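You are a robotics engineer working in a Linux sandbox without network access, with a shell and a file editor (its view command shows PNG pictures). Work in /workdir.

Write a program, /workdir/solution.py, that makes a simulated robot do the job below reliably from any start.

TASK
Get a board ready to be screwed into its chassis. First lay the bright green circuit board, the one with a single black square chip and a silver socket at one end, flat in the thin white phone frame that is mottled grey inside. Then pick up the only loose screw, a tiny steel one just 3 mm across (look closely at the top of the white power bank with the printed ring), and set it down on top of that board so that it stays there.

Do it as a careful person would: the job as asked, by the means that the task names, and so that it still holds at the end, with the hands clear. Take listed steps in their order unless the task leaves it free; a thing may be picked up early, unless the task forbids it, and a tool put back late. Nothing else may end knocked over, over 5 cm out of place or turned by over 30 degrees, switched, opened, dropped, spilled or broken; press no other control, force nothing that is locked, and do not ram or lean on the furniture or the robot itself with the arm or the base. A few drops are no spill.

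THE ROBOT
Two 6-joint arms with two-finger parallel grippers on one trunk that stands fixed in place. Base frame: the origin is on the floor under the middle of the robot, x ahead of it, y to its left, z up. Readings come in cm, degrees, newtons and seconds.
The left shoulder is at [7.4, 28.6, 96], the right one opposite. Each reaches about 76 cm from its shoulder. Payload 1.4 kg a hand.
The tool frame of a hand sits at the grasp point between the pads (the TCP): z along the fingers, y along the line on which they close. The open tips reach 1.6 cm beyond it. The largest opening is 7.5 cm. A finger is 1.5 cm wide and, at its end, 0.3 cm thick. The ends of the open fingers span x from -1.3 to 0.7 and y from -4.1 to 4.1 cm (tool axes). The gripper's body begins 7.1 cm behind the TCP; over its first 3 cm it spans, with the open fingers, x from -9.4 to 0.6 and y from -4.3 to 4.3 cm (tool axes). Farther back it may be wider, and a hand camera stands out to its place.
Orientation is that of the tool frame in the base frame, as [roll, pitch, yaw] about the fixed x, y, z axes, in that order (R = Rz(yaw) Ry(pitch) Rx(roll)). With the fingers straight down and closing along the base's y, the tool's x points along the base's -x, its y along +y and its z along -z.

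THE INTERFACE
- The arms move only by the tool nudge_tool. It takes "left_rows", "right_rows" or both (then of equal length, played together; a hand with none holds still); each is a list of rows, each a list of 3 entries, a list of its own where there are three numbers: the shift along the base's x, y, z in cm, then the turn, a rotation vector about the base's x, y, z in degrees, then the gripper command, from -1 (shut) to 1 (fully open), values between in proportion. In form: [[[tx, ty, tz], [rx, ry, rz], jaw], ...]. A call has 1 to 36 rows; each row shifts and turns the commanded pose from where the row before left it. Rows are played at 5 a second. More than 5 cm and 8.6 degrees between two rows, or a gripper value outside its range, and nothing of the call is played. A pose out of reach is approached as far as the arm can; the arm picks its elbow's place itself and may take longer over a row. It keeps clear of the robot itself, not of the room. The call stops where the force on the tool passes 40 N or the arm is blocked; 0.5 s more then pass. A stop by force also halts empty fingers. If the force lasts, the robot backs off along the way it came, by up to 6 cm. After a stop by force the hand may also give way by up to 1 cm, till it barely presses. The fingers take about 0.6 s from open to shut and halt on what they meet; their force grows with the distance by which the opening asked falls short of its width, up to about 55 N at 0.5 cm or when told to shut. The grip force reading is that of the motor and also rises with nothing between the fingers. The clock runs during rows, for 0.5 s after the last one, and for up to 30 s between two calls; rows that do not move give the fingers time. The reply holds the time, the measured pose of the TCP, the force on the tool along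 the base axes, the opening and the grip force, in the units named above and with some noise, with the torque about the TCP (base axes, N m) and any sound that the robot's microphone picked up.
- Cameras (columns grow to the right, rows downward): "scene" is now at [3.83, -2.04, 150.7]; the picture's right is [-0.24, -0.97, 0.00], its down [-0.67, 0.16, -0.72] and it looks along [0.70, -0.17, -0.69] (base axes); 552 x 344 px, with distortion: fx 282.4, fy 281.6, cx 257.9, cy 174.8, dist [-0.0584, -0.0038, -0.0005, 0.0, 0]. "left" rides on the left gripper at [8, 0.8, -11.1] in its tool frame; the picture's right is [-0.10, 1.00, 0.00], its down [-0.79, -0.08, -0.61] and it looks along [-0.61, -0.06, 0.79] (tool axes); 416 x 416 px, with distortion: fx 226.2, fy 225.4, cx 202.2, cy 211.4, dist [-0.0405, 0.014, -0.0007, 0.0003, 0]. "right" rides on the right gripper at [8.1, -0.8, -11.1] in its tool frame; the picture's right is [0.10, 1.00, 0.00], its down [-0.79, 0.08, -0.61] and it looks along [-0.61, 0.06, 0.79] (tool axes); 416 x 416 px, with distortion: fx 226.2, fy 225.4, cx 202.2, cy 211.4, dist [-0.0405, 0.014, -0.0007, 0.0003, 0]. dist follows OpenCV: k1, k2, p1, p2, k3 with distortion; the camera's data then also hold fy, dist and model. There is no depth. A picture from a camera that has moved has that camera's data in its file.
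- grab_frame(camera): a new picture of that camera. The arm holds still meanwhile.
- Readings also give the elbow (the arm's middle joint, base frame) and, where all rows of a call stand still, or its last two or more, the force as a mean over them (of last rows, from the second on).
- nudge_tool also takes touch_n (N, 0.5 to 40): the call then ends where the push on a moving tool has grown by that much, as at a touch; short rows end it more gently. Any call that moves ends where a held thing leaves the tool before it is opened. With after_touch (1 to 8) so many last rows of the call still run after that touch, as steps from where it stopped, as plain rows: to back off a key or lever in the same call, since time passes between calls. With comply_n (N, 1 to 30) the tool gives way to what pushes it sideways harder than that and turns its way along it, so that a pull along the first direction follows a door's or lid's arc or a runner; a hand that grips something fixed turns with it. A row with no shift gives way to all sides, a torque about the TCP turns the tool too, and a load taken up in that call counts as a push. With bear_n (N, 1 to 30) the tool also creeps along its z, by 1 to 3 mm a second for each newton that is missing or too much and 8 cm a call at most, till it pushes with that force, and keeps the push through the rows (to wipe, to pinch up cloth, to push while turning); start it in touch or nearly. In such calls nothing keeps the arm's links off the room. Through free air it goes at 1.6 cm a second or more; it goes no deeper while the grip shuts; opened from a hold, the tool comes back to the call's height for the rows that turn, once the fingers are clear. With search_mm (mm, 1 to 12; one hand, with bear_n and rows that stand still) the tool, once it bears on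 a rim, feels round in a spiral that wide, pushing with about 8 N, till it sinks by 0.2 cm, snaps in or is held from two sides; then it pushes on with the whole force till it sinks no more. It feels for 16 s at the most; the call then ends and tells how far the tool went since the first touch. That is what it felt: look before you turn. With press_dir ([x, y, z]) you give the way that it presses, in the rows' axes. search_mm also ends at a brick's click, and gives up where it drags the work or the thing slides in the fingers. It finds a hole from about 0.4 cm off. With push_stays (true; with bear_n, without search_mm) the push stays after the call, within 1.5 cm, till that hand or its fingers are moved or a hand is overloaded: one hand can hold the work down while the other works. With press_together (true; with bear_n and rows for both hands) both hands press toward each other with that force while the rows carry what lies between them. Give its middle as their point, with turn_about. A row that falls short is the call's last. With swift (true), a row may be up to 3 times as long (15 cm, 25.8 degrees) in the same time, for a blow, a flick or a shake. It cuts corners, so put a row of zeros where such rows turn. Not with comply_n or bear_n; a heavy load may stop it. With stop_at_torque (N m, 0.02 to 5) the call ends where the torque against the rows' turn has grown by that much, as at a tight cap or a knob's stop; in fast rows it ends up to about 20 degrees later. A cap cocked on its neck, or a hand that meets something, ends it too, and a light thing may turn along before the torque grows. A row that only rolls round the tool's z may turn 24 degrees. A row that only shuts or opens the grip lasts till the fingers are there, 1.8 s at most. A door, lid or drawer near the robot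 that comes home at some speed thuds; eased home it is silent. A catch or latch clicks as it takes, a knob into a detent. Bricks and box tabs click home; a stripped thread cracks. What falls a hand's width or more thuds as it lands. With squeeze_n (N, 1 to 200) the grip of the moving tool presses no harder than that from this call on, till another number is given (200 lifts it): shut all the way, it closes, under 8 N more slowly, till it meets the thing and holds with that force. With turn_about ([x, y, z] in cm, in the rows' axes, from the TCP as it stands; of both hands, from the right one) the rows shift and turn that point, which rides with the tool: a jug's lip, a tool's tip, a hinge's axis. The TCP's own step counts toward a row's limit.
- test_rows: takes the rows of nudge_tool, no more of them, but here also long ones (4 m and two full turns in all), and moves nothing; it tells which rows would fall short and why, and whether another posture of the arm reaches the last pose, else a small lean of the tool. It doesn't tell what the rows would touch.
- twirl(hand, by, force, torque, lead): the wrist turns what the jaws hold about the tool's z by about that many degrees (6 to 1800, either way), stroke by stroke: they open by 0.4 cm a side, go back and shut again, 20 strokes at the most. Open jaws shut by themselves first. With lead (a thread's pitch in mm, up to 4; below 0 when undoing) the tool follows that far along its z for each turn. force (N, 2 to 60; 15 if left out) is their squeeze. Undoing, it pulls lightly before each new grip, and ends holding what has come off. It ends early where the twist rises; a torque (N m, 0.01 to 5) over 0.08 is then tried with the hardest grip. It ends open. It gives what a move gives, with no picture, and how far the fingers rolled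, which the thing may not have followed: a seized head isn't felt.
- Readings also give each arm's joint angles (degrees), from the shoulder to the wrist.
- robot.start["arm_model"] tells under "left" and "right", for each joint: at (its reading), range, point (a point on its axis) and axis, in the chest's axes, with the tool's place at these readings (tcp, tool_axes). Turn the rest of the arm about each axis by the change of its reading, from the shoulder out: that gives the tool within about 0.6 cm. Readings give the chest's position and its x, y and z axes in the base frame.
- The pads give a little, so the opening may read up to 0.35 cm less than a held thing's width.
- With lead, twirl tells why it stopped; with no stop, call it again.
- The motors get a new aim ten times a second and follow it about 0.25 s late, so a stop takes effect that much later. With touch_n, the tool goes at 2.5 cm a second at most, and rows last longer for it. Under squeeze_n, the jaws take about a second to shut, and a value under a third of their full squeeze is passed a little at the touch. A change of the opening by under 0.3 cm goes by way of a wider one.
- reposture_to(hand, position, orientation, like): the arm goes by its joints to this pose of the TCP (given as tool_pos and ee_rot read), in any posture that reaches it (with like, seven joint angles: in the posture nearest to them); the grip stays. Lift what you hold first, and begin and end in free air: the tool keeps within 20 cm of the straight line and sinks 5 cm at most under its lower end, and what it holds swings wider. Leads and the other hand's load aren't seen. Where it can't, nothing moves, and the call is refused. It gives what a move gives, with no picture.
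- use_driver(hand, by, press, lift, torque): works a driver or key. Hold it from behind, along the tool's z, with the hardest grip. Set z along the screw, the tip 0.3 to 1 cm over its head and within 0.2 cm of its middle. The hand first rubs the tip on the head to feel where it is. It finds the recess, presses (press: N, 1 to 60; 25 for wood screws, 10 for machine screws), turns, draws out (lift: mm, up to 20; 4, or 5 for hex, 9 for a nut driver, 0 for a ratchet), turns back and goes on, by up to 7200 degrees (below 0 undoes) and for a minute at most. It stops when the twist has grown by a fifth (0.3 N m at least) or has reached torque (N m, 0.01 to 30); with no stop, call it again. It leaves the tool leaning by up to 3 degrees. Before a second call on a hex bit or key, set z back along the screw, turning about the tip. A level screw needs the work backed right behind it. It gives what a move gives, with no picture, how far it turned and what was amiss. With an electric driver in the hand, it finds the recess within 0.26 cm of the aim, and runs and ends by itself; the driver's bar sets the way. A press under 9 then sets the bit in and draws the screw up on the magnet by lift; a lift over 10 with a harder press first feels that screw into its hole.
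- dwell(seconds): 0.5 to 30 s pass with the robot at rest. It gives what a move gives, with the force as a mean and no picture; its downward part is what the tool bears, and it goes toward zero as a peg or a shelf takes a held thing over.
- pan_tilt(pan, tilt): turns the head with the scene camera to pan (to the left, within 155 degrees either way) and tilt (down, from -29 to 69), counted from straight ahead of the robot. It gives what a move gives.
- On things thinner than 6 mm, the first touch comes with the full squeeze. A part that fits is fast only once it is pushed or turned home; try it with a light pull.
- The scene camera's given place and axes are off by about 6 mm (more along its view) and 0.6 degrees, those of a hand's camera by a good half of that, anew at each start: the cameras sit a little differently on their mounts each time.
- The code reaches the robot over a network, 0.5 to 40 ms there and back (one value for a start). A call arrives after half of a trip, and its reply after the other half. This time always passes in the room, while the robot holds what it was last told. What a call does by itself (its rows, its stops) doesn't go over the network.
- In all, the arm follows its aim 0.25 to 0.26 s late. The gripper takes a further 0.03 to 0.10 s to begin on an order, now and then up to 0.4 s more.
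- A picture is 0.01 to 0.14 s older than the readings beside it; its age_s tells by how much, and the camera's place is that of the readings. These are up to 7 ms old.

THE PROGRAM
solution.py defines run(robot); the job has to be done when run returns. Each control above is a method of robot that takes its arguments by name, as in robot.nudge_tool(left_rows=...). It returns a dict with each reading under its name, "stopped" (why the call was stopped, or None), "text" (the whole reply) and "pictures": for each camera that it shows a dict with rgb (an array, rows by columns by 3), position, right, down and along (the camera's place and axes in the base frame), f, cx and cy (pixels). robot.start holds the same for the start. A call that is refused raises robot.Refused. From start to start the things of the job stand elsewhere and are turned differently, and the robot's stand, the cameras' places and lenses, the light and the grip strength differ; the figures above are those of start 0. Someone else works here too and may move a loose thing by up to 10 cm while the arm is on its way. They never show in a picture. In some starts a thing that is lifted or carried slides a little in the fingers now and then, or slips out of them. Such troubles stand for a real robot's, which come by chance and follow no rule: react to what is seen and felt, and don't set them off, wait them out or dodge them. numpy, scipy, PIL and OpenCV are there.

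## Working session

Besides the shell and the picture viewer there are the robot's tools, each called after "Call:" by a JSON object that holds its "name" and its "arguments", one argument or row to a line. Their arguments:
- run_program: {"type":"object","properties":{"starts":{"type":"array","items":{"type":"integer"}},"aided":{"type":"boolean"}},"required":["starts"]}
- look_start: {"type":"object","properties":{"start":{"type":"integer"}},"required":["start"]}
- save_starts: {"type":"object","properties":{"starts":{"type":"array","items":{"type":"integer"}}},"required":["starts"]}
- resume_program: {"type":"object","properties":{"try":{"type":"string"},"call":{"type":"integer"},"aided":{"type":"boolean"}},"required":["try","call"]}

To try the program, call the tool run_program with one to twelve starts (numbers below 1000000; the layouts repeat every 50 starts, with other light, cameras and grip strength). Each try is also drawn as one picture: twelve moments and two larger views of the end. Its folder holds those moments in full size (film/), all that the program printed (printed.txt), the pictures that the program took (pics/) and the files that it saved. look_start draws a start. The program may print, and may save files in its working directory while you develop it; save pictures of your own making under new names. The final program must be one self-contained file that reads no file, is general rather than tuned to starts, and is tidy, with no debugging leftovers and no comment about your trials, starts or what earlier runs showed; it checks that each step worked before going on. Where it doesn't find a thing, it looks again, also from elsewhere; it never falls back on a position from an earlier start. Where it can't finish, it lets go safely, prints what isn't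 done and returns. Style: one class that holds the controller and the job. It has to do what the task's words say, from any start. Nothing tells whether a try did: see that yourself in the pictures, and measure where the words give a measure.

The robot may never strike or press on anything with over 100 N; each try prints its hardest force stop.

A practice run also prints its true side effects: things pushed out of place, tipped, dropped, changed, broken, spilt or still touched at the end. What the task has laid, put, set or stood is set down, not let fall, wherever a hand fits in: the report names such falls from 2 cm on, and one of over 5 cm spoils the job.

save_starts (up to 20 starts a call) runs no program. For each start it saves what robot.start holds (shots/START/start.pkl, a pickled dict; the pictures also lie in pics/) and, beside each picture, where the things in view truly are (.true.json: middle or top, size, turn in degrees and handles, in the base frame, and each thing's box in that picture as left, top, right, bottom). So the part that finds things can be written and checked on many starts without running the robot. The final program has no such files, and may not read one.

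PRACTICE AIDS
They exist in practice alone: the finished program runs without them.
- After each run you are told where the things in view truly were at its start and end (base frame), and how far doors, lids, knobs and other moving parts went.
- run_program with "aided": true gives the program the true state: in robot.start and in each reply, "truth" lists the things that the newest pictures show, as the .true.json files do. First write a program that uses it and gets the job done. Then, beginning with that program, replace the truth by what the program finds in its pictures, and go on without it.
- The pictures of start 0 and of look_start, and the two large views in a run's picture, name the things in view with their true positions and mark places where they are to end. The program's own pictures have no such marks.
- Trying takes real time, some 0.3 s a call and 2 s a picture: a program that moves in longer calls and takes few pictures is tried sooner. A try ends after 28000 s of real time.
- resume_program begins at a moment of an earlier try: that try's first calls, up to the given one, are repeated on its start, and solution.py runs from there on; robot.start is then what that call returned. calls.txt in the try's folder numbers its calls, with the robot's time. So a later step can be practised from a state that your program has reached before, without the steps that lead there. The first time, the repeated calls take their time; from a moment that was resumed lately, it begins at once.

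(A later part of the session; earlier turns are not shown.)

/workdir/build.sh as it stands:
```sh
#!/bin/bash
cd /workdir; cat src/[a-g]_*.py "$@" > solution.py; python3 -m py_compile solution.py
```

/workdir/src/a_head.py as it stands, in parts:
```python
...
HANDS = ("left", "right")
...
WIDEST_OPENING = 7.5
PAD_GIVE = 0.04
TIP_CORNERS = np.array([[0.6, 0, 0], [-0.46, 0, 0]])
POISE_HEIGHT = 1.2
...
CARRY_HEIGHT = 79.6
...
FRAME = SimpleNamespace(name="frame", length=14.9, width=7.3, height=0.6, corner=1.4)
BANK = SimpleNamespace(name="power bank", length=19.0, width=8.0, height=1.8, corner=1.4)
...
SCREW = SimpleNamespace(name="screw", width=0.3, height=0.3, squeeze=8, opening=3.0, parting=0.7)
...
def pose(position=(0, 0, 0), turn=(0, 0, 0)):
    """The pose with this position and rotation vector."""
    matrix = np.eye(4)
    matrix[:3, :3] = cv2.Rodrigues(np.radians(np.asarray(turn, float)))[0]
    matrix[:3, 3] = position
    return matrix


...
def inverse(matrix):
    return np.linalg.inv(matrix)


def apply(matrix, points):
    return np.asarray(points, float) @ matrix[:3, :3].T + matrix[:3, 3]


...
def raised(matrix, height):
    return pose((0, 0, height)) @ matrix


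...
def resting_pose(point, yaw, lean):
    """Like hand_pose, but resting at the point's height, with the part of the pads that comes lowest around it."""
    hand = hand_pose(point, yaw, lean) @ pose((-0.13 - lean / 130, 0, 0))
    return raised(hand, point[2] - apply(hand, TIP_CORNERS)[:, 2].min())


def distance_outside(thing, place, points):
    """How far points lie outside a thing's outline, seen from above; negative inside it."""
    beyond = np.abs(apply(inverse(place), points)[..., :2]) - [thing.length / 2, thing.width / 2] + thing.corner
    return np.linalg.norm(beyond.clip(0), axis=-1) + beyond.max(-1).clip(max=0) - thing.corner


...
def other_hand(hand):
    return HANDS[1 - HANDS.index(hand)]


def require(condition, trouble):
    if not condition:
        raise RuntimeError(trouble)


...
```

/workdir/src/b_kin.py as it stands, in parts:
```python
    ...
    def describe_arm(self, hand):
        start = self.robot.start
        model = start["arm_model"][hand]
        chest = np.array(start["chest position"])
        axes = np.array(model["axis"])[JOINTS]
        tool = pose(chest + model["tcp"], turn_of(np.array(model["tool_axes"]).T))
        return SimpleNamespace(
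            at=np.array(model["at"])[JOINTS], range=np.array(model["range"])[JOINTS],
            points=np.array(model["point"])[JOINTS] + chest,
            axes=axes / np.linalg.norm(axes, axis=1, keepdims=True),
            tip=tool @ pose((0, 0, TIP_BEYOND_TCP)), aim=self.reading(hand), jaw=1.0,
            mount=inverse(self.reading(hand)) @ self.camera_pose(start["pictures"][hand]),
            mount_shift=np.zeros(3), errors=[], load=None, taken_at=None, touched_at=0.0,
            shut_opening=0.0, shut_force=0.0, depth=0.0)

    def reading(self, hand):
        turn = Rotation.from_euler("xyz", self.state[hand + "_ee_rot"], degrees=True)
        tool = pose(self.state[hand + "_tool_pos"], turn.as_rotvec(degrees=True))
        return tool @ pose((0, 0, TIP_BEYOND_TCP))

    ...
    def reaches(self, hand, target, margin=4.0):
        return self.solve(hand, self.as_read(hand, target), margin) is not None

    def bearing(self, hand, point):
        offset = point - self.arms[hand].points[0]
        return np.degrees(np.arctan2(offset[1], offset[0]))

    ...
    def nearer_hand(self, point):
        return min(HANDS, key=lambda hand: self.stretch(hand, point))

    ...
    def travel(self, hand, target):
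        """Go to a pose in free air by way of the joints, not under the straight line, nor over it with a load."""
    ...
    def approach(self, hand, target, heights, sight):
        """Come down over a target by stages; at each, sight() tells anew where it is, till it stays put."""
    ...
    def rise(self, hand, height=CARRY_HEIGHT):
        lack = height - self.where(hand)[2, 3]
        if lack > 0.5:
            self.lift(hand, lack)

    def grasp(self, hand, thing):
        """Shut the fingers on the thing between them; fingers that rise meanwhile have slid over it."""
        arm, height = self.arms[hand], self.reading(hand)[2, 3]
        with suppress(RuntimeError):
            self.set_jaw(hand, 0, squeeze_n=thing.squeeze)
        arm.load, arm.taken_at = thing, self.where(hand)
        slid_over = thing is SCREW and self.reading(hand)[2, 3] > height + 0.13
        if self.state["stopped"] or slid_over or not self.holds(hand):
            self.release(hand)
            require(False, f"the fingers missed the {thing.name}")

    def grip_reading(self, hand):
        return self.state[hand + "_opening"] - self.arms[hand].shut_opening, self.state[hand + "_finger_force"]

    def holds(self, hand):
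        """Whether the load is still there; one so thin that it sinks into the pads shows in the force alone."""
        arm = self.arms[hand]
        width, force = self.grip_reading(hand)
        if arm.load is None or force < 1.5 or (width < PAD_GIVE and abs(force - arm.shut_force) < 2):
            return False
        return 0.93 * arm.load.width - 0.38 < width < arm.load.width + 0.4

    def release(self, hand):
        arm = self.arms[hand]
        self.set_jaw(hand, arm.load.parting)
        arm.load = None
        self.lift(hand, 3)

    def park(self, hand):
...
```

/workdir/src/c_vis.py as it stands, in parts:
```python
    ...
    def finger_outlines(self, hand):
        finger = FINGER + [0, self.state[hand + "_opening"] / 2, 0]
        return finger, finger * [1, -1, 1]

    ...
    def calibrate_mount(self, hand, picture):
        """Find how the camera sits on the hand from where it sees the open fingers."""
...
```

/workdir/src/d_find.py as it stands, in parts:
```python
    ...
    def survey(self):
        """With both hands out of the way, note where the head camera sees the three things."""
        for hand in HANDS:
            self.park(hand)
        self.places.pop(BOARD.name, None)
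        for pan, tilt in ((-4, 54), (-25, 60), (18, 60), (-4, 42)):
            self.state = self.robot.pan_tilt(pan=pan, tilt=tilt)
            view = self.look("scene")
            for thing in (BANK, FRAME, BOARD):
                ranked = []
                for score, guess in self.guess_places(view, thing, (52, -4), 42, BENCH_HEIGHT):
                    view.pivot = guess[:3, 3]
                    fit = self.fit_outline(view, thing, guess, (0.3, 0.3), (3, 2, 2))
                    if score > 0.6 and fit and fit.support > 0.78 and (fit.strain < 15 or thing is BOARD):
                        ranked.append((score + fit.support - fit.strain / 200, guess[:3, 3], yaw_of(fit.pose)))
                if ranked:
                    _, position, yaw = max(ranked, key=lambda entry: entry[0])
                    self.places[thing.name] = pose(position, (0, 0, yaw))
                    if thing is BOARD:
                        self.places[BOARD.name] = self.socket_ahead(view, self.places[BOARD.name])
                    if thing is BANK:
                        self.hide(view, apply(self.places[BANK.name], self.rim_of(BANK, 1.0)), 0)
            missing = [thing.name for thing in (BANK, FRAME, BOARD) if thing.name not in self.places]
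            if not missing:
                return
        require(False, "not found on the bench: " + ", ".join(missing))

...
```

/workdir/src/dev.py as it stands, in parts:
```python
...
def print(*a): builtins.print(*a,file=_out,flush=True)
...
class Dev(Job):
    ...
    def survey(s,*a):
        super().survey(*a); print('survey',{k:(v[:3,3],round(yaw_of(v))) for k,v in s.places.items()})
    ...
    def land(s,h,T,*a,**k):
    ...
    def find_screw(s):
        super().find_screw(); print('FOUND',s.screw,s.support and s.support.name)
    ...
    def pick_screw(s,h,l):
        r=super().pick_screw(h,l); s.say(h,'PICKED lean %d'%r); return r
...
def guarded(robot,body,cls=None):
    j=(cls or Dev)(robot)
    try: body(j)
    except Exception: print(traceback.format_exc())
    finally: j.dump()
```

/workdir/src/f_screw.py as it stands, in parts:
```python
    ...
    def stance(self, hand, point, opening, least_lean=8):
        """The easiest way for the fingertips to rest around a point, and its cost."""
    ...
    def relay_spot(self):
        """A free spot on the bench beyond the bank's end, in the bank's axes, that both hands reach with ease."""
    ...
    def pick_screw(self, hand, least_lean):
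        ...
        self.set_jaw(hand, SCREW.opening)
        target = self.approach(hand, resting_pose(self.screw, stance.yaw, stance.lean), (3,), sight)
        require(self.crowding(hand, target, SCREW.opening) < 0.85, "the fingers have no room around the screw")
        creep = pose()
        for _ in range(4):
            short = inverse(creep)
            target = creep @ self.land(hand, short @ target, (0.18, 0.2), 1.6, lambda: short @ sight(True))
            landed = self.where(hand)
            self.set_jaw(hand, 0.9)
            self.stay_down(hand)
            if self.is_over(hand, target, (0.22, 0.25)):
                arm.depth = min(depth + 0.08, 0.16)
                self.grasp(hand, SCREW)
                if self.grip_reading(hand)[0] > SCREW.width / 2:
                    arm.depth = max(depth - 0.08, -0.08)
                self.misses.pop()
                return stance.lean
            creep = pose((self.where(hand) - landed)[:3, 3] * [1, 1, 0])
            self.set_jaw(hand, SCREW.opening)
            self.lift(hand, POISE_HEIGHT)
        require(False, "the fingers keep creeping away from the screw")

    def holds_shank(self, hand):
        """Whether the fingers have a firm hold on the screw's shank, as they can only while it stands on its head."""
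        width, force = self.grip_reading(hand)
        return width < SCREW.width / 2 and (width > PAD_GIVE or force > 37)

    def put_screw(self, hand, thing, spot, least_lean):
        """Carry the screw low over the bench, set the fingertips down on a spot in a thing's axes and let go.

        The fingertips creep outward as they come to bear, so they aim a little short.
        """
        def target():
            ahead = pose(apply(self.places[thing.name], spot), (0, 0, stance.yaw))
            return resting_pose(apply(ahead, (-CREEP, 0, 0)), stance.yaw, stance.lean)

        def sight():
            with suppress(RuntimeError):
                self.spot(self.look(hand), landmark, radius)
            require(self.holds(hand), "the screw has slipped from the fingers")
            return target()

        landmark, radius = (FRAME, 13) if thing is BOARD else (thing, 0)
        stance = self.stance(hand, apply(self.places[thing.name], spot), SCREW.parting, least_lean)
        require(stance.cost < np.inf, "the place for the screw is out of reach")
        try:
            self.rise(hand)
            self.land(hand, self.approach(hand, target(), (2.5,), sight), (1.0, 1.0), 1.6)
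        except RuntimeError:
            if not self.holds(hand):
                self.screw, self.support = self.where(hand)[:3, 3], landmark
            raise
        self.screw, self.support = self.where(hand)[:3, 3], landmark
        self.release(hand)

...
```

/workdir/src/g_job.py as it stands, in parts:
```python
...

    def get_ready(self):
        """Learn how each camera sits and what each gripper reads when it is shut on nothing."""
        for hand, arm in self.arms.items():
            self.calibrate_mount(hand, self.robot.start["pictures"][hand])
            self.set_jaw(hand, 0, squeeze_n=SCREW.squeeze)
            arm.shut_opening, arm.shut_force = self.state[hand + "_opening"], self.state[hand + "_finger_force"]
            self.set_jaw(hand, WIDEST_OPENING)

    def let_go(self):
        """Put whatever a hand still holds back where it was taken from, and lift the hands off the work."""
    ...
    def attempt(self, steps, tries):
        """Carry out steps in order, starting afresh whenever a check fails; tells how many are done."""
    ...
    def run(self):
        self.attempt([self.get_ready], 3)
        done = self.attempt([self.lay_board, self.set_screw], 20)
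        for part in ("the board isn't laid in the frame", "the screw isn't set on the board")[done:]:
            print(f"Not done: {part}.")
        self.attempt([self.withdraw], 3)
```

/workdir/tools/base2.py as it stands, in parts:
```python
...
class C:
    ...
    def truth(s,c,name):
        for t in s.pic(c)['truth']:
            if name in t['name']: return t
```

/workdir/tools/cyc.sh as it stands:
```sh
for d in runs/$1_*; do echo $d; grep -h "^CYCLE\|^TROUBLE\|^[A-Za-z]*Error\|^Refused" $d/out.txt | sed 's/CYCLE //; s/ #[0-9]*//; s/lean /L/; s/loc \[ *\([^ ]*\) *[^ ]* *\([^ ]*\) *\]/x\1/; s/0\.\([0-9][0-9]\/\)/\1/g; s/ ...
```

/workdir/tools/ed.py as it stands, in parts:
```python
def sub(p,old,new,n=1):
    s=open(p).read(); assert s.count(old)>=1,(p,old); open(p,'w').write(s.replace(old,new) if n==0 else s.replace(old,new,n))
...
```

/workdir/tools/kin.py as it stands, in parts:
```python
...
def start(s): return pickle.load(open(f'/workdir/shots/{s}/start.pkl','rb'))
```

```bash
cd /workdir && head -12 runs/058*/out.txt | cut -c1-200; grep -n "shut_force" src_old*/g_job.py src_old*/b_kin.py | cut -c1-200; grep -n "set_jaw(hand, 0" src_old*/g_job.py; for s in 050_start87 052_start100 052_start106 054_start151; do echo $s; grep "jaw 0.0\|PICKED\|landed\|jaw 0.7" runs/$s/out.txt | sed 's/ true.* op / op /' | cut -c1-100 | tail -n +3| grep -v "op 3\.\|op 2\.\|op [4-7]\." ; done
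```

```text
clock: 302.1
left_tool_pos: [43.37, 21.63, 81.08]
left_ee_rot: [179.9, 17.8, 167.1]
left_ft_force: [1.9, 0.4, -1.5]
left_torque: [0.04, 0.05, -0.01]
left_opening: 0.0
left_finger_force: 53.7
left_joint angles: [12.7, 27.6, 0.0, 110.2, 24.5, 90.1, -0.2]
left_elbow: [19.89, 26.89, 119.39]
right_tool_pos: [27.04, -41.78, 94.85]
right_ee_rot: [178.4, -0.4, -179.6]
right_ft_force: [0.2, -0.3, 0.0]
src_old6/g_job.py:9:            arm.shut_opening, arm.shut_force = self.state[hand + "_opening"], self.state[hand + "_finger_force"]
src_old7/g_job.py:9:            arm.shut_opening, arm.shut_force = self.state[hand + "_opening"], self.state[hand + "_finger_force"]
src_old8/g_job.py:9:            arm.shut_opening, arm.shut_force = self.state[hand + "_opening"], self.state[hand + "_finger_force"]
src_old6/b_kin.py:15:            mount_shift=np.zeros(3), errors=[], load=None, taken_at=None, shut_opening=0.0, shut_force=0.0)
src_old6/b_kin.py:251:                and force > (1.5 if width >= PAD_GIVE else arm.shut_force + 4))
src_old7/b_kin.py:16:            shut_opening=0.0, shut_force=0.0)
src_old7/b_kin.py:257:        if arm.load is None or force < 1.5 or (width < PAD_GIVE and abs(force - arm.shut_force) < 2):
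src_old8/b_kin.py:16:            shut_opening=0.0, shut_force=0.0, depth=0.0)
src_old8/b_kin.py:259:        if arm.load is None or force < 1.5 or (width < PAD_GIVE and abs(force - arm.shut_force) < 2):
src_old2/g_job.py:8:            self.set_jaw(hand, 0, squeeze_n=SCREW.squeeze)
src_old3/g_job.py:8:            self.set_jaw(hand, 0, squeeze_n=SCREW.squeeze)
src_old4/g_job.py:8:            self.set_jaw(hand, 0, squeeze_n=SCREW.squeeze)
src_old5/g_job.py:8:            self.set_jaw(hand, 0, squeeze_n=SCREW.squeeze)
src_old6/g_job.py:8:            self.set_jaw(hand, 0, squeeze_n=FULL_SQUEEZE)
src_old7/g_job.py:8:            self.set_jaw(hand, 0, squeeze_n=SCREW.squeeze)
src_old8/g_job.py:8:            self.set_jaw(hand, 0, squeeze_n=SCREW.squeeze)
050_start87
    jaw 0.0 r op 1.42 13.7  68.8
    landed miss [-0.07 -0.06 -0.13] [-0.3  0.1 -0.2] r op 1.32 15.9  86.9
    jaw 0.0 l op 0.0 44.9  158.7
    PICKED lean 22 l op 0.0 44.9  158.7
    landed miss [-0.02 -0.23  0.01] [-0.1 -0.1 -0.2] l op 0.0 44.5  175.3
    jaw 0.7 l op 0.6 0.1  176.7
    jaw 0.0 l op 0.0 36.8  512.7
    PICKED lean 24 l op 0.0 36.8  512.7
    jaw 0.7 l op 0.62 0.0  514.1
    jaw 0.0 l op 0.0 44.4  805.0
    PICKED lean 22 l op 0.0 44.4  805.0
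    landed miss [ 1.2   0.04 -0.01] [-0.4 -1.7  0.1] l op 0.0 44.7  825.9
    jaw 0.7 l op 0.6 0.1  827.3
    jaw 0.0 l op 0.02 22.8  959.4
    PICKED lean 22 l op 0.02 22.8  959.4
    jaw 0.7 l op 0.65 0.8  960.8
    jaw 0.0 l op 0.1 3.7  1127.1
    PICKED lean 26 l op 0.1 3.7  1127.1
    landed miss [ 0.16 -0.05  1.28] [-1.1 -2.9 -0.1] l op 0.1 3.7  1159.7
    jaw 0.7 l op 0.79 0.0  1161.0
    jaw 0.7 r op 0.6 0.1  1206.2
    jaw 0.0 r op 0.0 32.0  1257.5
    PICKED lean 14 r op 0.0 32.0  1257.5
    jaw 0.7 r op 0.62 0.0  1258.8
    jaw 0.0 r op 0.0 42.5  1291.8
    PICKED lean 14 r op 0.0 42.5  1291.8
    landed miss [ 0.41  0.16 -0.05] [ 0.3 -0.8 -0.1] r op 0.0 41.9  1309.5
    jaw 0.7 r op 0.6 0.0  1310.8
052_start100
    jaw 0.0 l op 0.26 8.8  145.4
    PICKED lean 14 l op 0.26 8.8  145.4
    jaw 0.7 l op 0.61 0.0  147.6
    jaw 0.0 l op 0.0 55.2  208.0
    PICKED lean 14 l op 0.0 55.2  208.0
    landed miss [ 0.57 -0.65  0.23] [-0.7 -0.9 -0. ] l op 0.0 54.7  224.3
    jaw 0.7 l op 0.87 0.0  226.5
    jaw 0.0 r op 0.0 42.3  267.8
    jaw 0.7 r op 0.87 0.1  269.1
    jaw 0.0 r op 0.0 46.3  319.4
    PICKED lean 14 r op 0.0 46.3  319.4
    landed miss [0.51 0.05 0.01] [ 0.4 -1.2 -0.1] r op 0.0 46.5  335.5
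    jaw 0.7 r op 0.61 0.1  337.7
052_start106
    jaw 0.0 r op 1.32 13.6  62.8
    landed miss [0.17 0.14 0.03] [ 0.  -0.5  0.1] r op 1.32 12.9  84.7
    jaw 0.0 l op 0.0 41.2  139.0
    PICKED lean 14 l op 0.0 41.2  139.0
    landed miss [ 0.08 -0.01  0.2 ] [0.  0.2 0.2] l op 0.0 40.8  154.0
    jaw 0.7 l op 0.6 0.0  155.1
    jaw 0.0 l op 0.0 53.2  226.7
    PICKED lean 14 l op 0.0 53.2  226.7
    landed miss [0.17 0.03 0.24] [-0.1 -0.2  0.1] l op 0.0 52.5  240.9
    jaw 0.7 l op 0.6 0.0  242.0
    jaw 0.0 r op 0.24 9.7  301.6
    PICKED lean 14 r op 0.24 9.7  301.6
    jaw 0.7 r op 0.66 0.1  302.7
    jaw 0.0 r op 0.06 9.3  346.8
    PICKED lean 14 r op 0.06 9.3  346.8
    landed miss [0.13 0.14 0.02] [ 0.3 -0.2  0.2] r op 0.06 9.1  364.3
    jaw 0.7 r op 0.72 0.1  365.7
054_start151
    jaw 0.0 r op 1.33 14.5  57.6
    jaw 0.0 r op 1.33 13.9  108.3
    jaw 0.0 l op 0.0 42.2  167.0
    jaw 0.0 r op 1.33 14.3  227.4
    landed miss [0.08 0.12 0.18] [ 0.1 -0.4  0.1] r op 1.33 14.8  247.8
    jaw 0.0 l op 0.0 42.2  324.3
    jaw 0.7 l op 0.61 0.1  325.6
    jaw 0.0 l op 0.0 44.4  400.0
    PICKED lean 14 l op 0.0 44.4  400.0
    landed miss [ 0.56 -0.45 -0.09] [-0.3 -0.7 -0. ] l op 0.0 43.6  418.3
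    jaw 0.7 l op 0.61 0.1  419.6
```

```bash
cd /workdir && cat > solution.py <<'EOF'
def run(robot):
    def jaw(h,o,n=3,**k):
        r=robot.nudge_tool(**{h+'_rows':[[[0,0,0],[0,0,0],2*o/7.5-1]]*n},**k)
        return '%.2f/%.0f%s@%.1f'%(r[h+'_opening'],r[h+'_finger_force'],'S' if r['stopped'] else '',r['clock']%100)
    for h in ('right','left'):
        for sq in ((8,8,8,200,3,15,30) if h=='right' else (8,8,3,3,15,8,30,8)):
            print(h[0],sq,jaw(h,.9),jaw(h,0,squeeze_n=sq),jaw(h,0),jaw(h,0,squeeze_n=5))
EOF
```

```text
(no output)
```

Call:
{"name": "resume_program", "arguments": {
  "try": "054_start154",
  "call": 113
}}

```text
start 154: the program ran to its end; ended at 295 s after 60 calls; force stops 0; side effects: loose screw is still touched; power bank is still touched; picture: runs/061_start154/film.png
truly, at the start (base frame, cm): charging board middle [53.5, -16.9, 76.3], turned -58.0 degrees; white phone frame middle [62.5, -3.6, 76.3], turned -16.0 degrees; wireless power bank middle [52.9, 15.0, 76.9], turned 0.0 degrees; power bank button middle [55.4, 6.9, 77.9], slid to -0.0 (shut 0.0, open 0.2)
truly, at the end (base frame, cm): charging board middle [68.4, -3.3, 76.9], turned -17.0 degrees; white phone frame middle [69.5, -3.8, 76.3], turned -17.0 degrees; wireless power bank middle [52.9, 15.0, 76.9], turned 0.0 degrees; power bank button middle [55.4, 6.9, 77.9], slid to -0.0 (shut 0.0, open 0.2); red opened phone middle [73.5, 7.0, 76.4], turned -90.0 degrees; gold back cover middle [88.0, 15.5, 76.3], turned -4.0 degrees; hot plate power button middle [89.3, 4.8, 79.1], slid to -0.0 (shut 0.0, open 0.2); yellow tester screwdriver middle [85.8, 47.1, 76.9], turned 40.0 degrees; dark grey phone middle [92.0, 33.4,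 76.9], turned 13.0 degrees; hot plate dial middle [88.5, -7.8, 78.8], turned to -50.0 degrees (shut -50.0, open 50.0); beige rag middle [94.9, 27.3, 77.0], its own corners [[86.3, 30.9, 76.3], [89.9, 19.7, 76.2], [102.4, 24.5, 76.6], [100.2, 34.7, 76.8]], 73% lying open
truly, parts that move: power bank button slides from 0 (shut) to 2 (open) mm: -0 at the start, -0 to -0 on the way, -0 at the end; hot plate dial turns from -50 (shut) to 50 (open) degrees: -50 at the start, -50 to -50 on the way, -50 at the end; charger lid turns from 0 (shut) to 105 (open) degrees: -0 at the start, -0 to -0 on the way, -0 at the end; alcohol spray bottle trigger turns from 0 (shut) to 20 (open) degrees: -0 at the start, -0 to -0 on the way, -0 at the end; hot plate power button slides from 0 (shut) to 2 (open) mm: -0 at the start, -0 to -0 on the way, -0 at the end
r 8 0.90/0@18.1 0.00/38@19.4 0.00/38@20.6 0.00/39@21.7
r 8 0.99/0@22.8 0.00/29@24.1 0.00/29@25.3 0.00/29@26.4
r 8 0.99/0@27.5 0.00/29@28.8 0.00/29@29.9 0.00/29@31.1
r 200 0.99/0@32.4 0.00/38@33.7 0.00/39@34.8 0.00/39@35.9
r 3 0.99/0@37.3 0.00/38@38.9 0.00/38@40.0 0.00/39@41.1
r 15 0.99/0@42.4 0.00/29@43.8 0.00/28@44.9 0.00/28@46.0
r 30 0.99/0@47.3 0.00/25@48.7 0.00/25@49.8 0.00/26@50.9
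l 8 0.92/0@52.0 0.00/50@53.3 0.00/50@54.4 0.00/50@55.6
l 8 0.99/0@56.9 0.01/40@58.0 0.01/40@59.1 0.01/40@60.2
l 3 0.81/0@61.6 0.10/4@62.7 0.10/3@63.8 0.10/4@64.9
l 3 0.99/0@66.3 0.00/43@67.6 0.00/43@68.7 0.00/42@69.8
l 15 0.81/0@71.1 0.08/4@72.7 0.08/4@73.8 0.08/4@74.9
l 8 0.98/0@76.4 0.00/43@77.8 0.00/44@78.9 0.00/44@80.0
l 30 0.81/0@81.3 0.08/4@87.2 0.08/4@88.4 0.08/4@89.5
l 8 0.98/0@90.8 0.06/12@92.7 0.06/12@93.9 0.06/12@95.0
```

```bash
cd /workdir && cat > solution.py <<'EOF'
def run(robot):
    f=open('out.txt','w')
    def jaw(h,o,n=3,**k):
        r=robot.nudge_tool(**{h+'_rows':[[[0,0,0],[0,0,0],2*o/7.5-1]]*n},**k)
        return r[h+'_opening'],r[h+'_finger_force'],r['clock']
    h='left'
    for rep in range(2):
      for sq in (8,2,20):
        R=[]
        for o in (.4,.5,.6,.7,.8,.9,1.0,1.1,1.2):
            jaw(h,1.6,1); a=jaw(h,o,2); b=jaw(h,0,squeeze_n=sq); R.append('%.2f>%.2f/%.0f(%.1f)'%(a[0],b[0],b[1],b[2]-a[2]))
        print(sq,*R,file=f,flush=True)
EOF
```

```text
(no output)
```

Call:
{"name": "resume_program", "arguments": {
  "try": "054_start154",
  "call": 113
}}

```text
start 154: the program ran to its end; ended at 418 s after 162 calls; force stops 0; side effects: power bank was pushed out of place; power bank is still touched; picture: runs/062_start154/film.png
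truly, at the start (base frame, cm): charging board middle [53.5, -16.9, 76.3], turned -58.0 degrees; white phone frame middle [62.5, -3.6, 76.3], turned -16.0 degrees; wireless power bank middle [52.9, 15.0, 76.9], turned 0.0 degrees; power bank button middle [55.4, 6.9, 77.9], slid to -0.0 (shut 0.0, open 0.2)
truly, at the end (base frame, cm): charging board middle [68.4, -3.3, 76.9], turned -17.0 degrees; white phone frame middle [69.5, -3.8, 76.3], turned -17.0 degrees; tiny loose screw middle [57.4, 24.5, 77.9], turned -89.0 degrees; power bank button middle [58.9, 16.0, 77.9], slid to -0.0 (shut 0.0, open 0.2); wireless power bank middle [57.2, 24.4, 76.9], turned -6.0 degrees; red opened phone middle [73.5, 7.0, 76.4], turned -90.0 degrees; gold back cover middle [88.0, 15.5, 76.3], turned -4.0 degrees; hot plate power button middle [89.3, 4.8, 79.1], slid to -0.0 (shut 0.0, open 0.2); yellow tester screwdriver middle [85.8, 47.1, 76.9], turned 40.0 degrees; dark grey phone middle [92.0, 33.4, 76.9], turned 13.0 degrees; hot plate dial middle [88.5, -7.8, 78.8], turned to -50.0 degrees (shut -50.0, open 50.0); beige rag middle [94.9, 27.3, 77.0], its own corners [[86.3, 30.9, 76.3], [89.9, 19.7, 76.2], [102.4, 24.5, 76.6], [100.2, 34.7, 76.8]], 73% lying open
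truly, parts that move: power bank button slides from 0 (shut) to 2 (open) mm: -0 at the start, -0 to -0 on the way, -0 at the end; hot plate power button slides from 0 (shut) to 2 (open) mm: -0 at the start, -0 to -0 on the way, -0 at the end; hot plate dial turns from -50 (shut) to 50 (open) degrees: -50 at the start, -50 to -50 on the way, -50 at the end
```

```bash
cd /workdir && cat runs/062*/out.txt
```

```text
8 0.43>0.01/37(1.4) 0.41>0.01/39(1.3) 0.62>0.00/8(1.1) 0.80>0.08/4(5.9) 0.78>0.08/6(1.1) 0.95>0.00/50(1.3) 0.99>0.00/43(1.4) 1.15>0.00/1(1.5) 1.16>0.06/12(1.5)
2 0.34>0.00/37(1.2) 0.52>0.01/29(1.3) 0.50>0.00/19(1.3) 0.67>0.00/4(1.4) 0.73>0.00/0(1.3) 0.98>0.00/32(1.3) 0.99>0.00/32(1.4) 1.08>0.00/23(1.5) 1.13>0.06/0(1.6)
20 0.32>0.00/36(1.1) 0.57>0.00/11(1.1) 0.83>0.06/0(1.4) 0.69>0.00/2(1.3) 0.78>0.00/0(1.3) 1.08>0.00/38(1.6) 1.04>0.00/24(1.3) 1.09>0.00/12(1.3) 1.19>0.00/0(1.3)
8 0.52>0.00/17(1.4) 0.49>0.00/20(1.3) 0.62>0.00/8(1.1) 0.69>0.00/2(1.3) 0.95>0.00/33(1.3) 1.01>0.00/23(1.3) 0.97>0.00/35(1.4) 1.29>0.00/0(1.5) 1.13>0.00/4(1.8)
2 0.34>0.00/36(1.1) 0.48>0.00/23(1.1) 0.50>0.00/19(1.1) 0.69>0.00/1(1.3) 0.76>0.00/0(1.1) 0.97>0.00/34(1.4) 0.98>0.00/34(1.3) 0.97>0.00/15(1.9) 0.98>0.00/31(1.6)
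20 0.41>0.00/0(1.1) 0.69>0.00/13(1.7) 0.57>0.00/13(1.3) 0.80>0.00/0(1.3) 0.77>0.00/0(1.4) 1.08>0.00/13(1.3) 1.06>0.00/6(1.3) 1.09>0.00/11(1.3) 1.19>0.00/0(1.3)
```

```bash
cd /workdir && cat > /tmp/g1.py <<'EOF'
import glob,numpy as np,cv2
R=[]
for d in sorted(glob.glob('/workdir/runs/04[4-9]_*')+glob.glob('/workdir/runs/05[0-4]_*')):
    try: o=open(d+'/out.txt').read().splitlines()
    except: continue
    for i,l in enumerate(o):
        if 'jaw 0.0' in l and any('jaw 0.9' in x for x in o[max(0,i-2):i]):
            p=[x for x in o[:i] if 'jaw 0.9' in x][-1]
            a=p.split(' op ')[1].split(); b=l.split(' op ')[1].split()
            try: R.append((float(a[0]),float(b[0]),float(b[1]),float(b[-1])-float(a[-1]),l.split()[2]=='l'))
            except: pass
R=np.array(R); print(len(R))
for lo in np.arange(.7,1.12,.03):
    m=(R[:,0]>=lo-1e-6)&(R[:,0]<lo+.03-1e-6)&(R[:,1]<.17)
    print('%.2f'%lo,' '.join('%.0f%s'%(f,'*' if o>=.04 else '') for _,o,f,_,_ in sorted(R[m].tolist(),key=lambda r:r[2])),'| heads',((R[:,0]>=lo-1e-6)&(R[:,0]<lo+.03-1e-6)&(R[:,1]>=.17)).sum())
EOF
python3 /tmp/g1.py
```

```text
279
0.70 0 28 | heads 5
0.73 2 7* 7* 8* 9* 9* 9* 9* 10* 10* 11* | heads 8
0.76 2 4* 4* 5* 5* 5* 5* 6* 6* 6* 6* 7* 7* 8* 50 57 | heads 4
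0.79 0 0* 2* 3* 3* 3* 3* 4* 4* 4* 4* 4* 4* 4* 4* 4* 4* 4* 4* 5* 5* 5* 5* 5* 5* 5* 5* 5* 5* 5* 5* 6* 57 58 | heads 12
0.82 0* 2* 3* 3* 3* 3* 4* 4* 4* 4* 44 50 50 53 53 53 54 54 55 55 55 55 56 56 57 58 59 59 59 59 | heads 15
0.85 42 43 50 50 51 53 54 55 55 56 56 56 56 56 58 58 58 58 | heads 14
0.88 38 39 42 42 46 49 49 50 51 52 53 53 54 54 58 58 59 | heads 14
0.91 36 45 50 50 52 52 52 53 | heads 6
0.94 33 41 44 44 48 53 54 56 | heads 8
0.97 34 36 46 47 49 49 50 | heads 4
1.00 0 7* 23 35 42 | heads 3
1.03 22 24 26 30 31 37 38 40 50 | heads 3
1.06 32 34 | heads 1
1.09  | heads 0
1.12 38 | heads 0
```

```bash
cd /workdir && sed -n '195,204p;376,380p;389,423p' runs/054_start154/out.txt | cut -c1-230; grep -n "TEXT" runs/054_start154/out.txt | cut -c1-200 | head -20
```

```text
    PICKED lean 12 l true [56.77 30.53 76.67] lag [0.49 0.23 0.58] [ 0.7 -0.5  0. ] F [6.23, 0.42, 2.37] op 0.24 7.2  344.2
    TEXT ['heard: click']
  look#42 left t=353 board[68.4, -3.3, 76.9]/-17.0/0
    poised l true [49.06 -0.37 77.88] lag [ 0.24 -0.22  0.22] [-0.2 -0.2 -0.1] F [0.2, -1.7, -0.2] op 0.24 7.0  357.0
    trace z-floor/aim-floor 2.19/1.60 2.17/1.25 2.19/0.90 2.17/0.55 2.25/1.62
    down l true [49.18 -0.47 77.09] lag [ 0.32 -0.19  0.63] [-0.4 -0.5  0. ] F [-3.2, 2.8, 2.9] op 0.24 7.2  362.0
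    landed miss [ 0.75 -0.58  0.66] [-0.8 -1.1 -0.2] l true [49.18 -0.47 77.09] lag [ 0.32 -0.19  0.63] [-0.4 -0.5  0. ] F [-3.2, 2.8, 2.9] op 0.24 7.2  362.0
    jaw 0.7 l true [49.16 -0.5  77.09] lag [ 0.3  -0.21  0.63] [-0.3 -0.5  0. ] F [-2.92, 1.72, 2.84] op 0.69 0.1  363.3
    jaw 7.5 l true [50.01 -1.11 79.67] lag [-0.3   0.15 -1.16] [ 0.7  1.2 -0.1] F [0.13, -0.38, -2.28] op 7.5 0.1  366.7
  look#43 right t=379 board[68.4, -3.3, 76.9]/-17.0/0
    PICKED lean 14 r true [48.54 -0.35 76.1 ] lag [0.63 0.29 0.61] [ 0.6 -0.6 -0.1] F [-2.38, -1.17, 1.22] op 0.24 10.5  683.1
    TEXT ['stopped in row 12 (right hand): the held thing left the tool; the commanded pose is now the measured one']
Trouble: the right hand stopped: stopped in row 12 (right hand): the held thing left the tool; the commanded pose is now the measured one.
    jaw 7.5 r true [50.32  0.96 79.12] lag [-0.38 -0.29 -1.18] [-0.9  1.2 -0.1] F [-2.87, -2.16, 0.03] op 7.5 0.0  691.3
  look#69 scene t=700 board[68.4, -3.3, 76.9]/-17.0/0
FOUND [51.8  2.1 76. ] None
PLAN left board ((-2.6, 0, 0.16), 46) 2.7s
  look#72 left t=726 board[68.4, -3.3, 76.9]/-17.0/0
    spot frame [69.7  -3.81 76.  ] 164.7 err [ 4.63 -0.43  0.   -0.68] q [26.5 67.1 40.1 25.2 85.7  2.1]
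    jaw 3.0 l true [65.57 -1.54 83.08] lag [-0.09 -0.22 -0.19] [-0.   0.5 -0.4] F [-1.96, 0.75, 0.3] op 3.21 0.0  731.5
  look#73 left t=734 board[68.4, -3.3, 76.9]/-17.0/0 screw[51.8, 2.7, 76.1]/-26.0/115
    spot power bank [52.46 14.14 76.  ] 92.9 err [ 3.6  -0.1   0.    0.05] q [29.8 62.5 51.9 45.3 86.   0. ]
    specks wood 19.7@[52.   1.7] 1.5@[52.2 -1.8] 1.0@[47.5 -0.3]
    poised l true [52.69  1.47 77.44] lag [ 0.11 -0.06  0.08] [-0.1 -0.  -0.2] F [-3.7, 1.6, -0.4] op 2.93 0.0  748.0
    trace z-floor/aim-floor 1.96/1.60 1.90/1.25 1.90/0.90 1.87/0.55 1.87/0.20 1.94/1.30
    down l true [52.43  1.54 76.5 ] lag [ 0.22 -0.14  0.64] [-0.3 -0.3  0.1] F [5.5, -3.1, 2.3] op 2.93 0.0  754.0
  look#74 left t=754 board[68.4, -3.3, 76.9]/-17.0/0
    spot power bank [52.44 14.29 76.  ] 93.1 err [ 3.66 -0.33  0.    0.12] q [30.4 65.1 49.9 46.9 86.6 -0.2]
    specks wood 25.0@[52.1  1.9] 1.1@[49.8 -1.1] 0.9@[48.2  0.9]
    sighted miss [-0.87 -0.14 -0.17]
    poised l true [51.82  2.01 76.81] lag [-0.16  0.   -0.55] [-0.   0.4  0. ] F [0.5, 0.2, -0.9] op 2.93 0.0  762.5
    trace z-floor/aim-floor 2.10/1.60 2.00/1.25 1.94/0.90 1.93/0.55 1.90/0.20 1.97/1.34
    down l true [51.87  2.15 76.54] lag [ 0.27 -0.06  0.63] [-0.4 -0.6  0.1] F [3.0, -2.2, 4.6] op 2.93 0.2  768.5
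  look#75 left t=768 board[68.4, -3.3, 76.9]/-17.0/0
    spot power bank [52.42 14.44 76.  ] 93.4 err [ 3.42 -0.79  0.    0.11] q [30.1 62.8 54.5 44.8 86.4 -0.1]
    specks wood 21.4@[52.1  2.1] 1.2@[55.9  0.6] 0.6@[48.4  4.1]
    sighted miss [-0.1  -0.05 -0.35]
    landed miss [-0.03 -0.05  0.37] [-0.5 -0.7  0.1] l true [51.87  2.15 76.53] lag [ 0.27 -0.06  0.63] [-0.4 -0.6  0.1] F [3.0, -2.2, 4.6] op 2.93 0.2  768.5
    jaw 0.9 l true [51.95  2.11 76.53] lag [ 0.34 -0.1   0.63] [-0.4 -0.6  0.1] F [-4.27, 2.0, 2.31] op 0.87 0.1  771.0
    jaw 0.0 l true [51.96  2.12 76.54] lag [ 0.35 -0.09  0.63] [-0.4 -0.7  0.1] F [-3.27, 1.74, 2.21] op 0.21 9.9  772.9
    PICKED lean 16 l true [51.96  2.12 76.54] lag [ 0.35 -0.09  0.63] [-0.4 -0.7  0.1] F [-3.27, 1.74, 2.21] op 0.21 9.9  772.9
  look#76 left t=779 board[68.4, -3.3, 76.9]/-17.0/0
    spot frame [69.61 -3.82 76.  ] 164.5 err [ 4.59 -0.8   0.   -0.75] q [27.6 71.8 40.4 17.8 86.   2.2]
    poised l true [65.83 -2.59 77.57] lag [-0.21  0.07 -0.81] [-0.1  0.5 -0.1] F [2.3, -1.4, -1.1] op 0.21 10.4  783.3
    trace z-floor/aim-floor 2.17/1.60 1.90/1.25 1.73/0.90 1.60/0.55 1.61/0.20 1.57/-0.15 1.57/-0.50 1.67/0.86
    down l true [66.3  -2.88 77.26] lag [ 0.24 -0.11  0.82] [-0.5 -0.8 -0. ] F [-11.9, 6.7, 2.0] op 0.21 10.8  791.1
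    landed miss [ 0.55 -0.37  0.07] [-0.9 -1.  -0.3] l true [66.3  -2.88 77.26] lag [ 0.24 -0.11  0.82] [-0.5 -0.8 -0. ] F [-11.9, 6.7, 2.0] op 0.21 10.8  791.1
    jaw 0.7 l true [66.48 -3.07 77.25] lag [ 0.41 -0.31  0.81] [-0.6 -1.  -0.1] F [-4.57, 2.32, 1.53] op 0.76 0.1  792.4
    jaw 7.5 l true [67.22 -3.49 80.39] lag [-0.14  0.04 -0.56] [ 0.   0.6 -0.1] F [0.74, -0.55, -1.28] op 7.49 0.0  795.9
  look#77 right t=811 board[69.3, -3.6, 76.9]/-18.0/0
196:    TEXT ['heard: click']
377:    TEXT ['stopped in row 12 (right hand): the held thing left the tool; the commanded pose is now the measured one']
```

```bash
cd /workdir && cat tools/ed.py && python3 - <<'EOF'
exec(open('tools/ed.py').read())
sub(A,"PAD_GIVE = 0.04\n","")
sub(B,"""            mount_shift=np.zeros(3), errors=[], load=None, taken_at=None, touched_at=0.0,
            shut_opening=0.0, shut_force=0.0, depth=0.0)""","""            mount_shift=np.zeros(3), errors=[], load=None, taken_at=None, touched_at=0.0, depth=0.0)""")
sub(B,'''    def grasp(self, hand, thing):''','''    def narrow(self, hand):
        """Bring the fingers to a gap from which they shut gently on a thin thing; from others they pinch it hard."""
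        for _ in range(8):
            self.set_jaw(hand, 1.2)
            self.set_jaw(hand, 0.74)
            if 0.68 < self.opening(hand) < 0.81:
                return

    def grasp(self, hand, thing):''')
sub(B,"height + 0.13","height + 0.09")
sub(B,'''    def grip_reading(self, hand):
        return self.state[hand + "_opening"] - self.arms[hand].shut_opening, self.state[hand + "_finger_force"]

    def holds(self, hand):
        """Whether the load is still there; one so thin that it sinks into the pads shows in the force alone."""
        arm = self.arms[hand]
        width, force = self.grip_reading(hand)
        if arm.load is None or force < 1.5 or (width < PAD_GIVE and abs(force - arm.shut_force) < 2):
            return False
        return 0.93 * arm.load.width - 0.38 < width < arm.load.width + 0.4
''','''    def opening(self, hand):
        return self.state[hand + "_opening"]

    def holds(self, hand):
        """Whether the load is still there, allowing for how far it sinks into the pads."""
        load = self.arms[hand].load
        if load is None or self.state[hand + "_finger_force"] < 1.5:
            return False
        return max(0.025, 0.93 * load.width - 0.38) < self.opening(hand) < load.width + 0.4
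''')
sub(C,'self.state[hand + "_opening"] / 2','self.opening(hand) / 2')
sub(F,"            self.set_jaw(hand, 0.9)\n","            self.narrow(hand)\n")
sub(F,"                if self.grip_reading(hand)[0] > SCREW.width / 2:","                if not self.holds_shank(hand):")
sub(F,'''        """Whether the fingers have a firm hold on the screw's shank, as they can only while it stands on its head."""
        width, force = self.grip_reading(hand)
        return width < SCREW.width / 2 and (width > PAD_GIVE or force > 37)
''','''        """Whether the fingers hold the screw by its shank, as they can only while it stands on its head."""
        return self.opening(hand) < SCREW.width / 2
''')
sub(F,"""            self.land(hand, self.approach(hand, target(), (2.5,), sight), (1.0, 1.0), 1.6)""","""            self.land(hand, self.approach(hand, target(), (CARRY_HEIGHT - target()[2, 3],), sight), (1.0, 1.0), 1.6)""")
sub(G,'''    def get_ready(self):
        """Learn how each camera sits and what each gripper reads when it is shut on nothing."""
        for hand, arm in self.arms.items():
            self.calibrate_mount(hand, self.robot.start["pictures"][hand])
            self.set_jaw(hand, 0, squeeze_n=SCREW.squeeze)
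            arm.shut_opening, arm.shut_force = self.state[hand + "_opening"], self.state[hand + "_finger_force"]
            self.set_jaw(hand, WIDEST_OPENING)

''','')
sub(G,"        self.attempt([self.get_ready], 3)\n","""        for hand in HANDS:
            self.calibrate_mount(hand, self.robot.start["pictures"][hand])
""")
EOF
cat > /tmp/t24.py <<'EOF'
N=12
class Cyc(Dev):
    tilt=None; tpos=None
    def look(s,c):
        v=super().look(c); t=s.truth.get('tiny loose screw')
        if t: s.tilt,s.tpos=t['tilt'],np.array(t['centre'])
        return v
    def narrow(s,h):
        t=s.state['clock']; super().narrow(h); s.pre=(s.opening(h),s.state['clock']-t); s.z0=s.reading(h)[2,3]
    def grasp(s,h,thing):
        s.z0=s.reading(h)[2,3]; super().grasp(h,thing)
    def set_jaw(s,h,o,**k):
        try: super().set_jaw(h,o,**k)
        finally:
            if o==0: s.note+=' pre %.2f(%.0fs) > %.2f/%.0f rise %.2f'%(*s.pre,s.opening(h),s.state[h+'_finger_force'],s.reading(h)[2,3]-s.z0)
def closeup(j,h):
    j.tilt=j.tpos=None
    for k in range(2):
        y=j.bearing(h,j.screw); P=apply(pose(j.screw,(0,0,y)),(6-2*k,0,0)); P[2]=j.screw[2]+1.5
        for t,z in ((FRAME,78.2),(BANK,79.5)):
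            if min(distance_outside(t,j.places[t.name],s*P+(1-s)*j.screw) for s in (1,.7,.4))<3: P[2]=max(P[2],z)
        for lean in range(34-8*k,48,3):
            T=resting_pose(P,y,lean)
            if j.reaches(h,T): break
        j.travel(h,raised(T,2.5)); j.travel(h,T); j.look(h); j.rise(h,80)
        if j.tilt is not None: return
def body(j):
    for h in HANDS: j.calibrate_mount(h,j.robot.start['pictures'][h])
    j.survey(); rng=np.random.default_rng(int(j.places['board'][0,3]*100))
    j.find_screw(); j.bare_view=SimpleNamespace(name='left'); bad=0; j.search_board=lambda _:require(False,'')
    bx=j.places['power bank'][0,3]; home=apply(inverse(j.places['power bank']),j.screw)
    for n in range(N):
      h='left' if j.support or rng.random()<.5 else 'right'
      if j.stance(h,j.screw,3,14).lean>20: h=other_hand(h) if not j.support else h
      j.note=''; R=['CYCLE',h[0],'bank' if j.support else 'wood']; S=j.screw.copy()
      try:
        try:
            lean=j.pick_screw(h,14); R+=['L',lean,j.note]
            if not j.holds_shank(h): j.release(h); R+=['HEAD']
            else:
                L=int(rng.choice([10,22,34,44])); R+=['put',L]
                j.put_screw(h,BANK,home if n<4 else j.relay_spot(),L)
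                if n<4: j.screw[2]=77.8
                else: j.support=None; j.screw[2]=76
        except RuntimeError as e:
            R+=[j.note,'FAIL',str(e)[-40:].replace(' ','_')]; j.let_go()
        w=j.screw.copy(); j.rise(h,80); j.find_screw(); h=j.nearer_hand(j.screw); j.park(other_hand(h)); closeup(j,h)
        print(*R,'-> tilt',j.tilt,'off %.1f'%np.linalg.norm((j.screw-w)[:2]))
        if j.tilt: break
      except RuntimeError as e:
        print(*R,'TROUBLE',e); break
def run(robot): guarded(robot,body,Cyc)
EOF
./build.sh src/dev.py /tmp/t24.py; awk 'length>120' src/[a-g]_*.py
```

```text
def sub(p,old,new,n=1):
    s=open(p).read(); assert s.count(old)>=1,(p,old); open(p,'w').write(s.replace(old,new) if n==0 else s.replace(old,new,n))
def cut(p,a,b,new):
    s=open(p).read(); i=s.index(a); j=s.index(b,i) if b else len(s); open(p,'w').write(s[:i]+new+s[j:])
A,B,C,D,E,F,G=['/workdir/src/'+n for n in ('a_head.py','b_kin.py','c_vis.py','d_find.py','e_board.py','f_screw.py','g_job.py')]
DEV='/workdir/src/dev.py'
```

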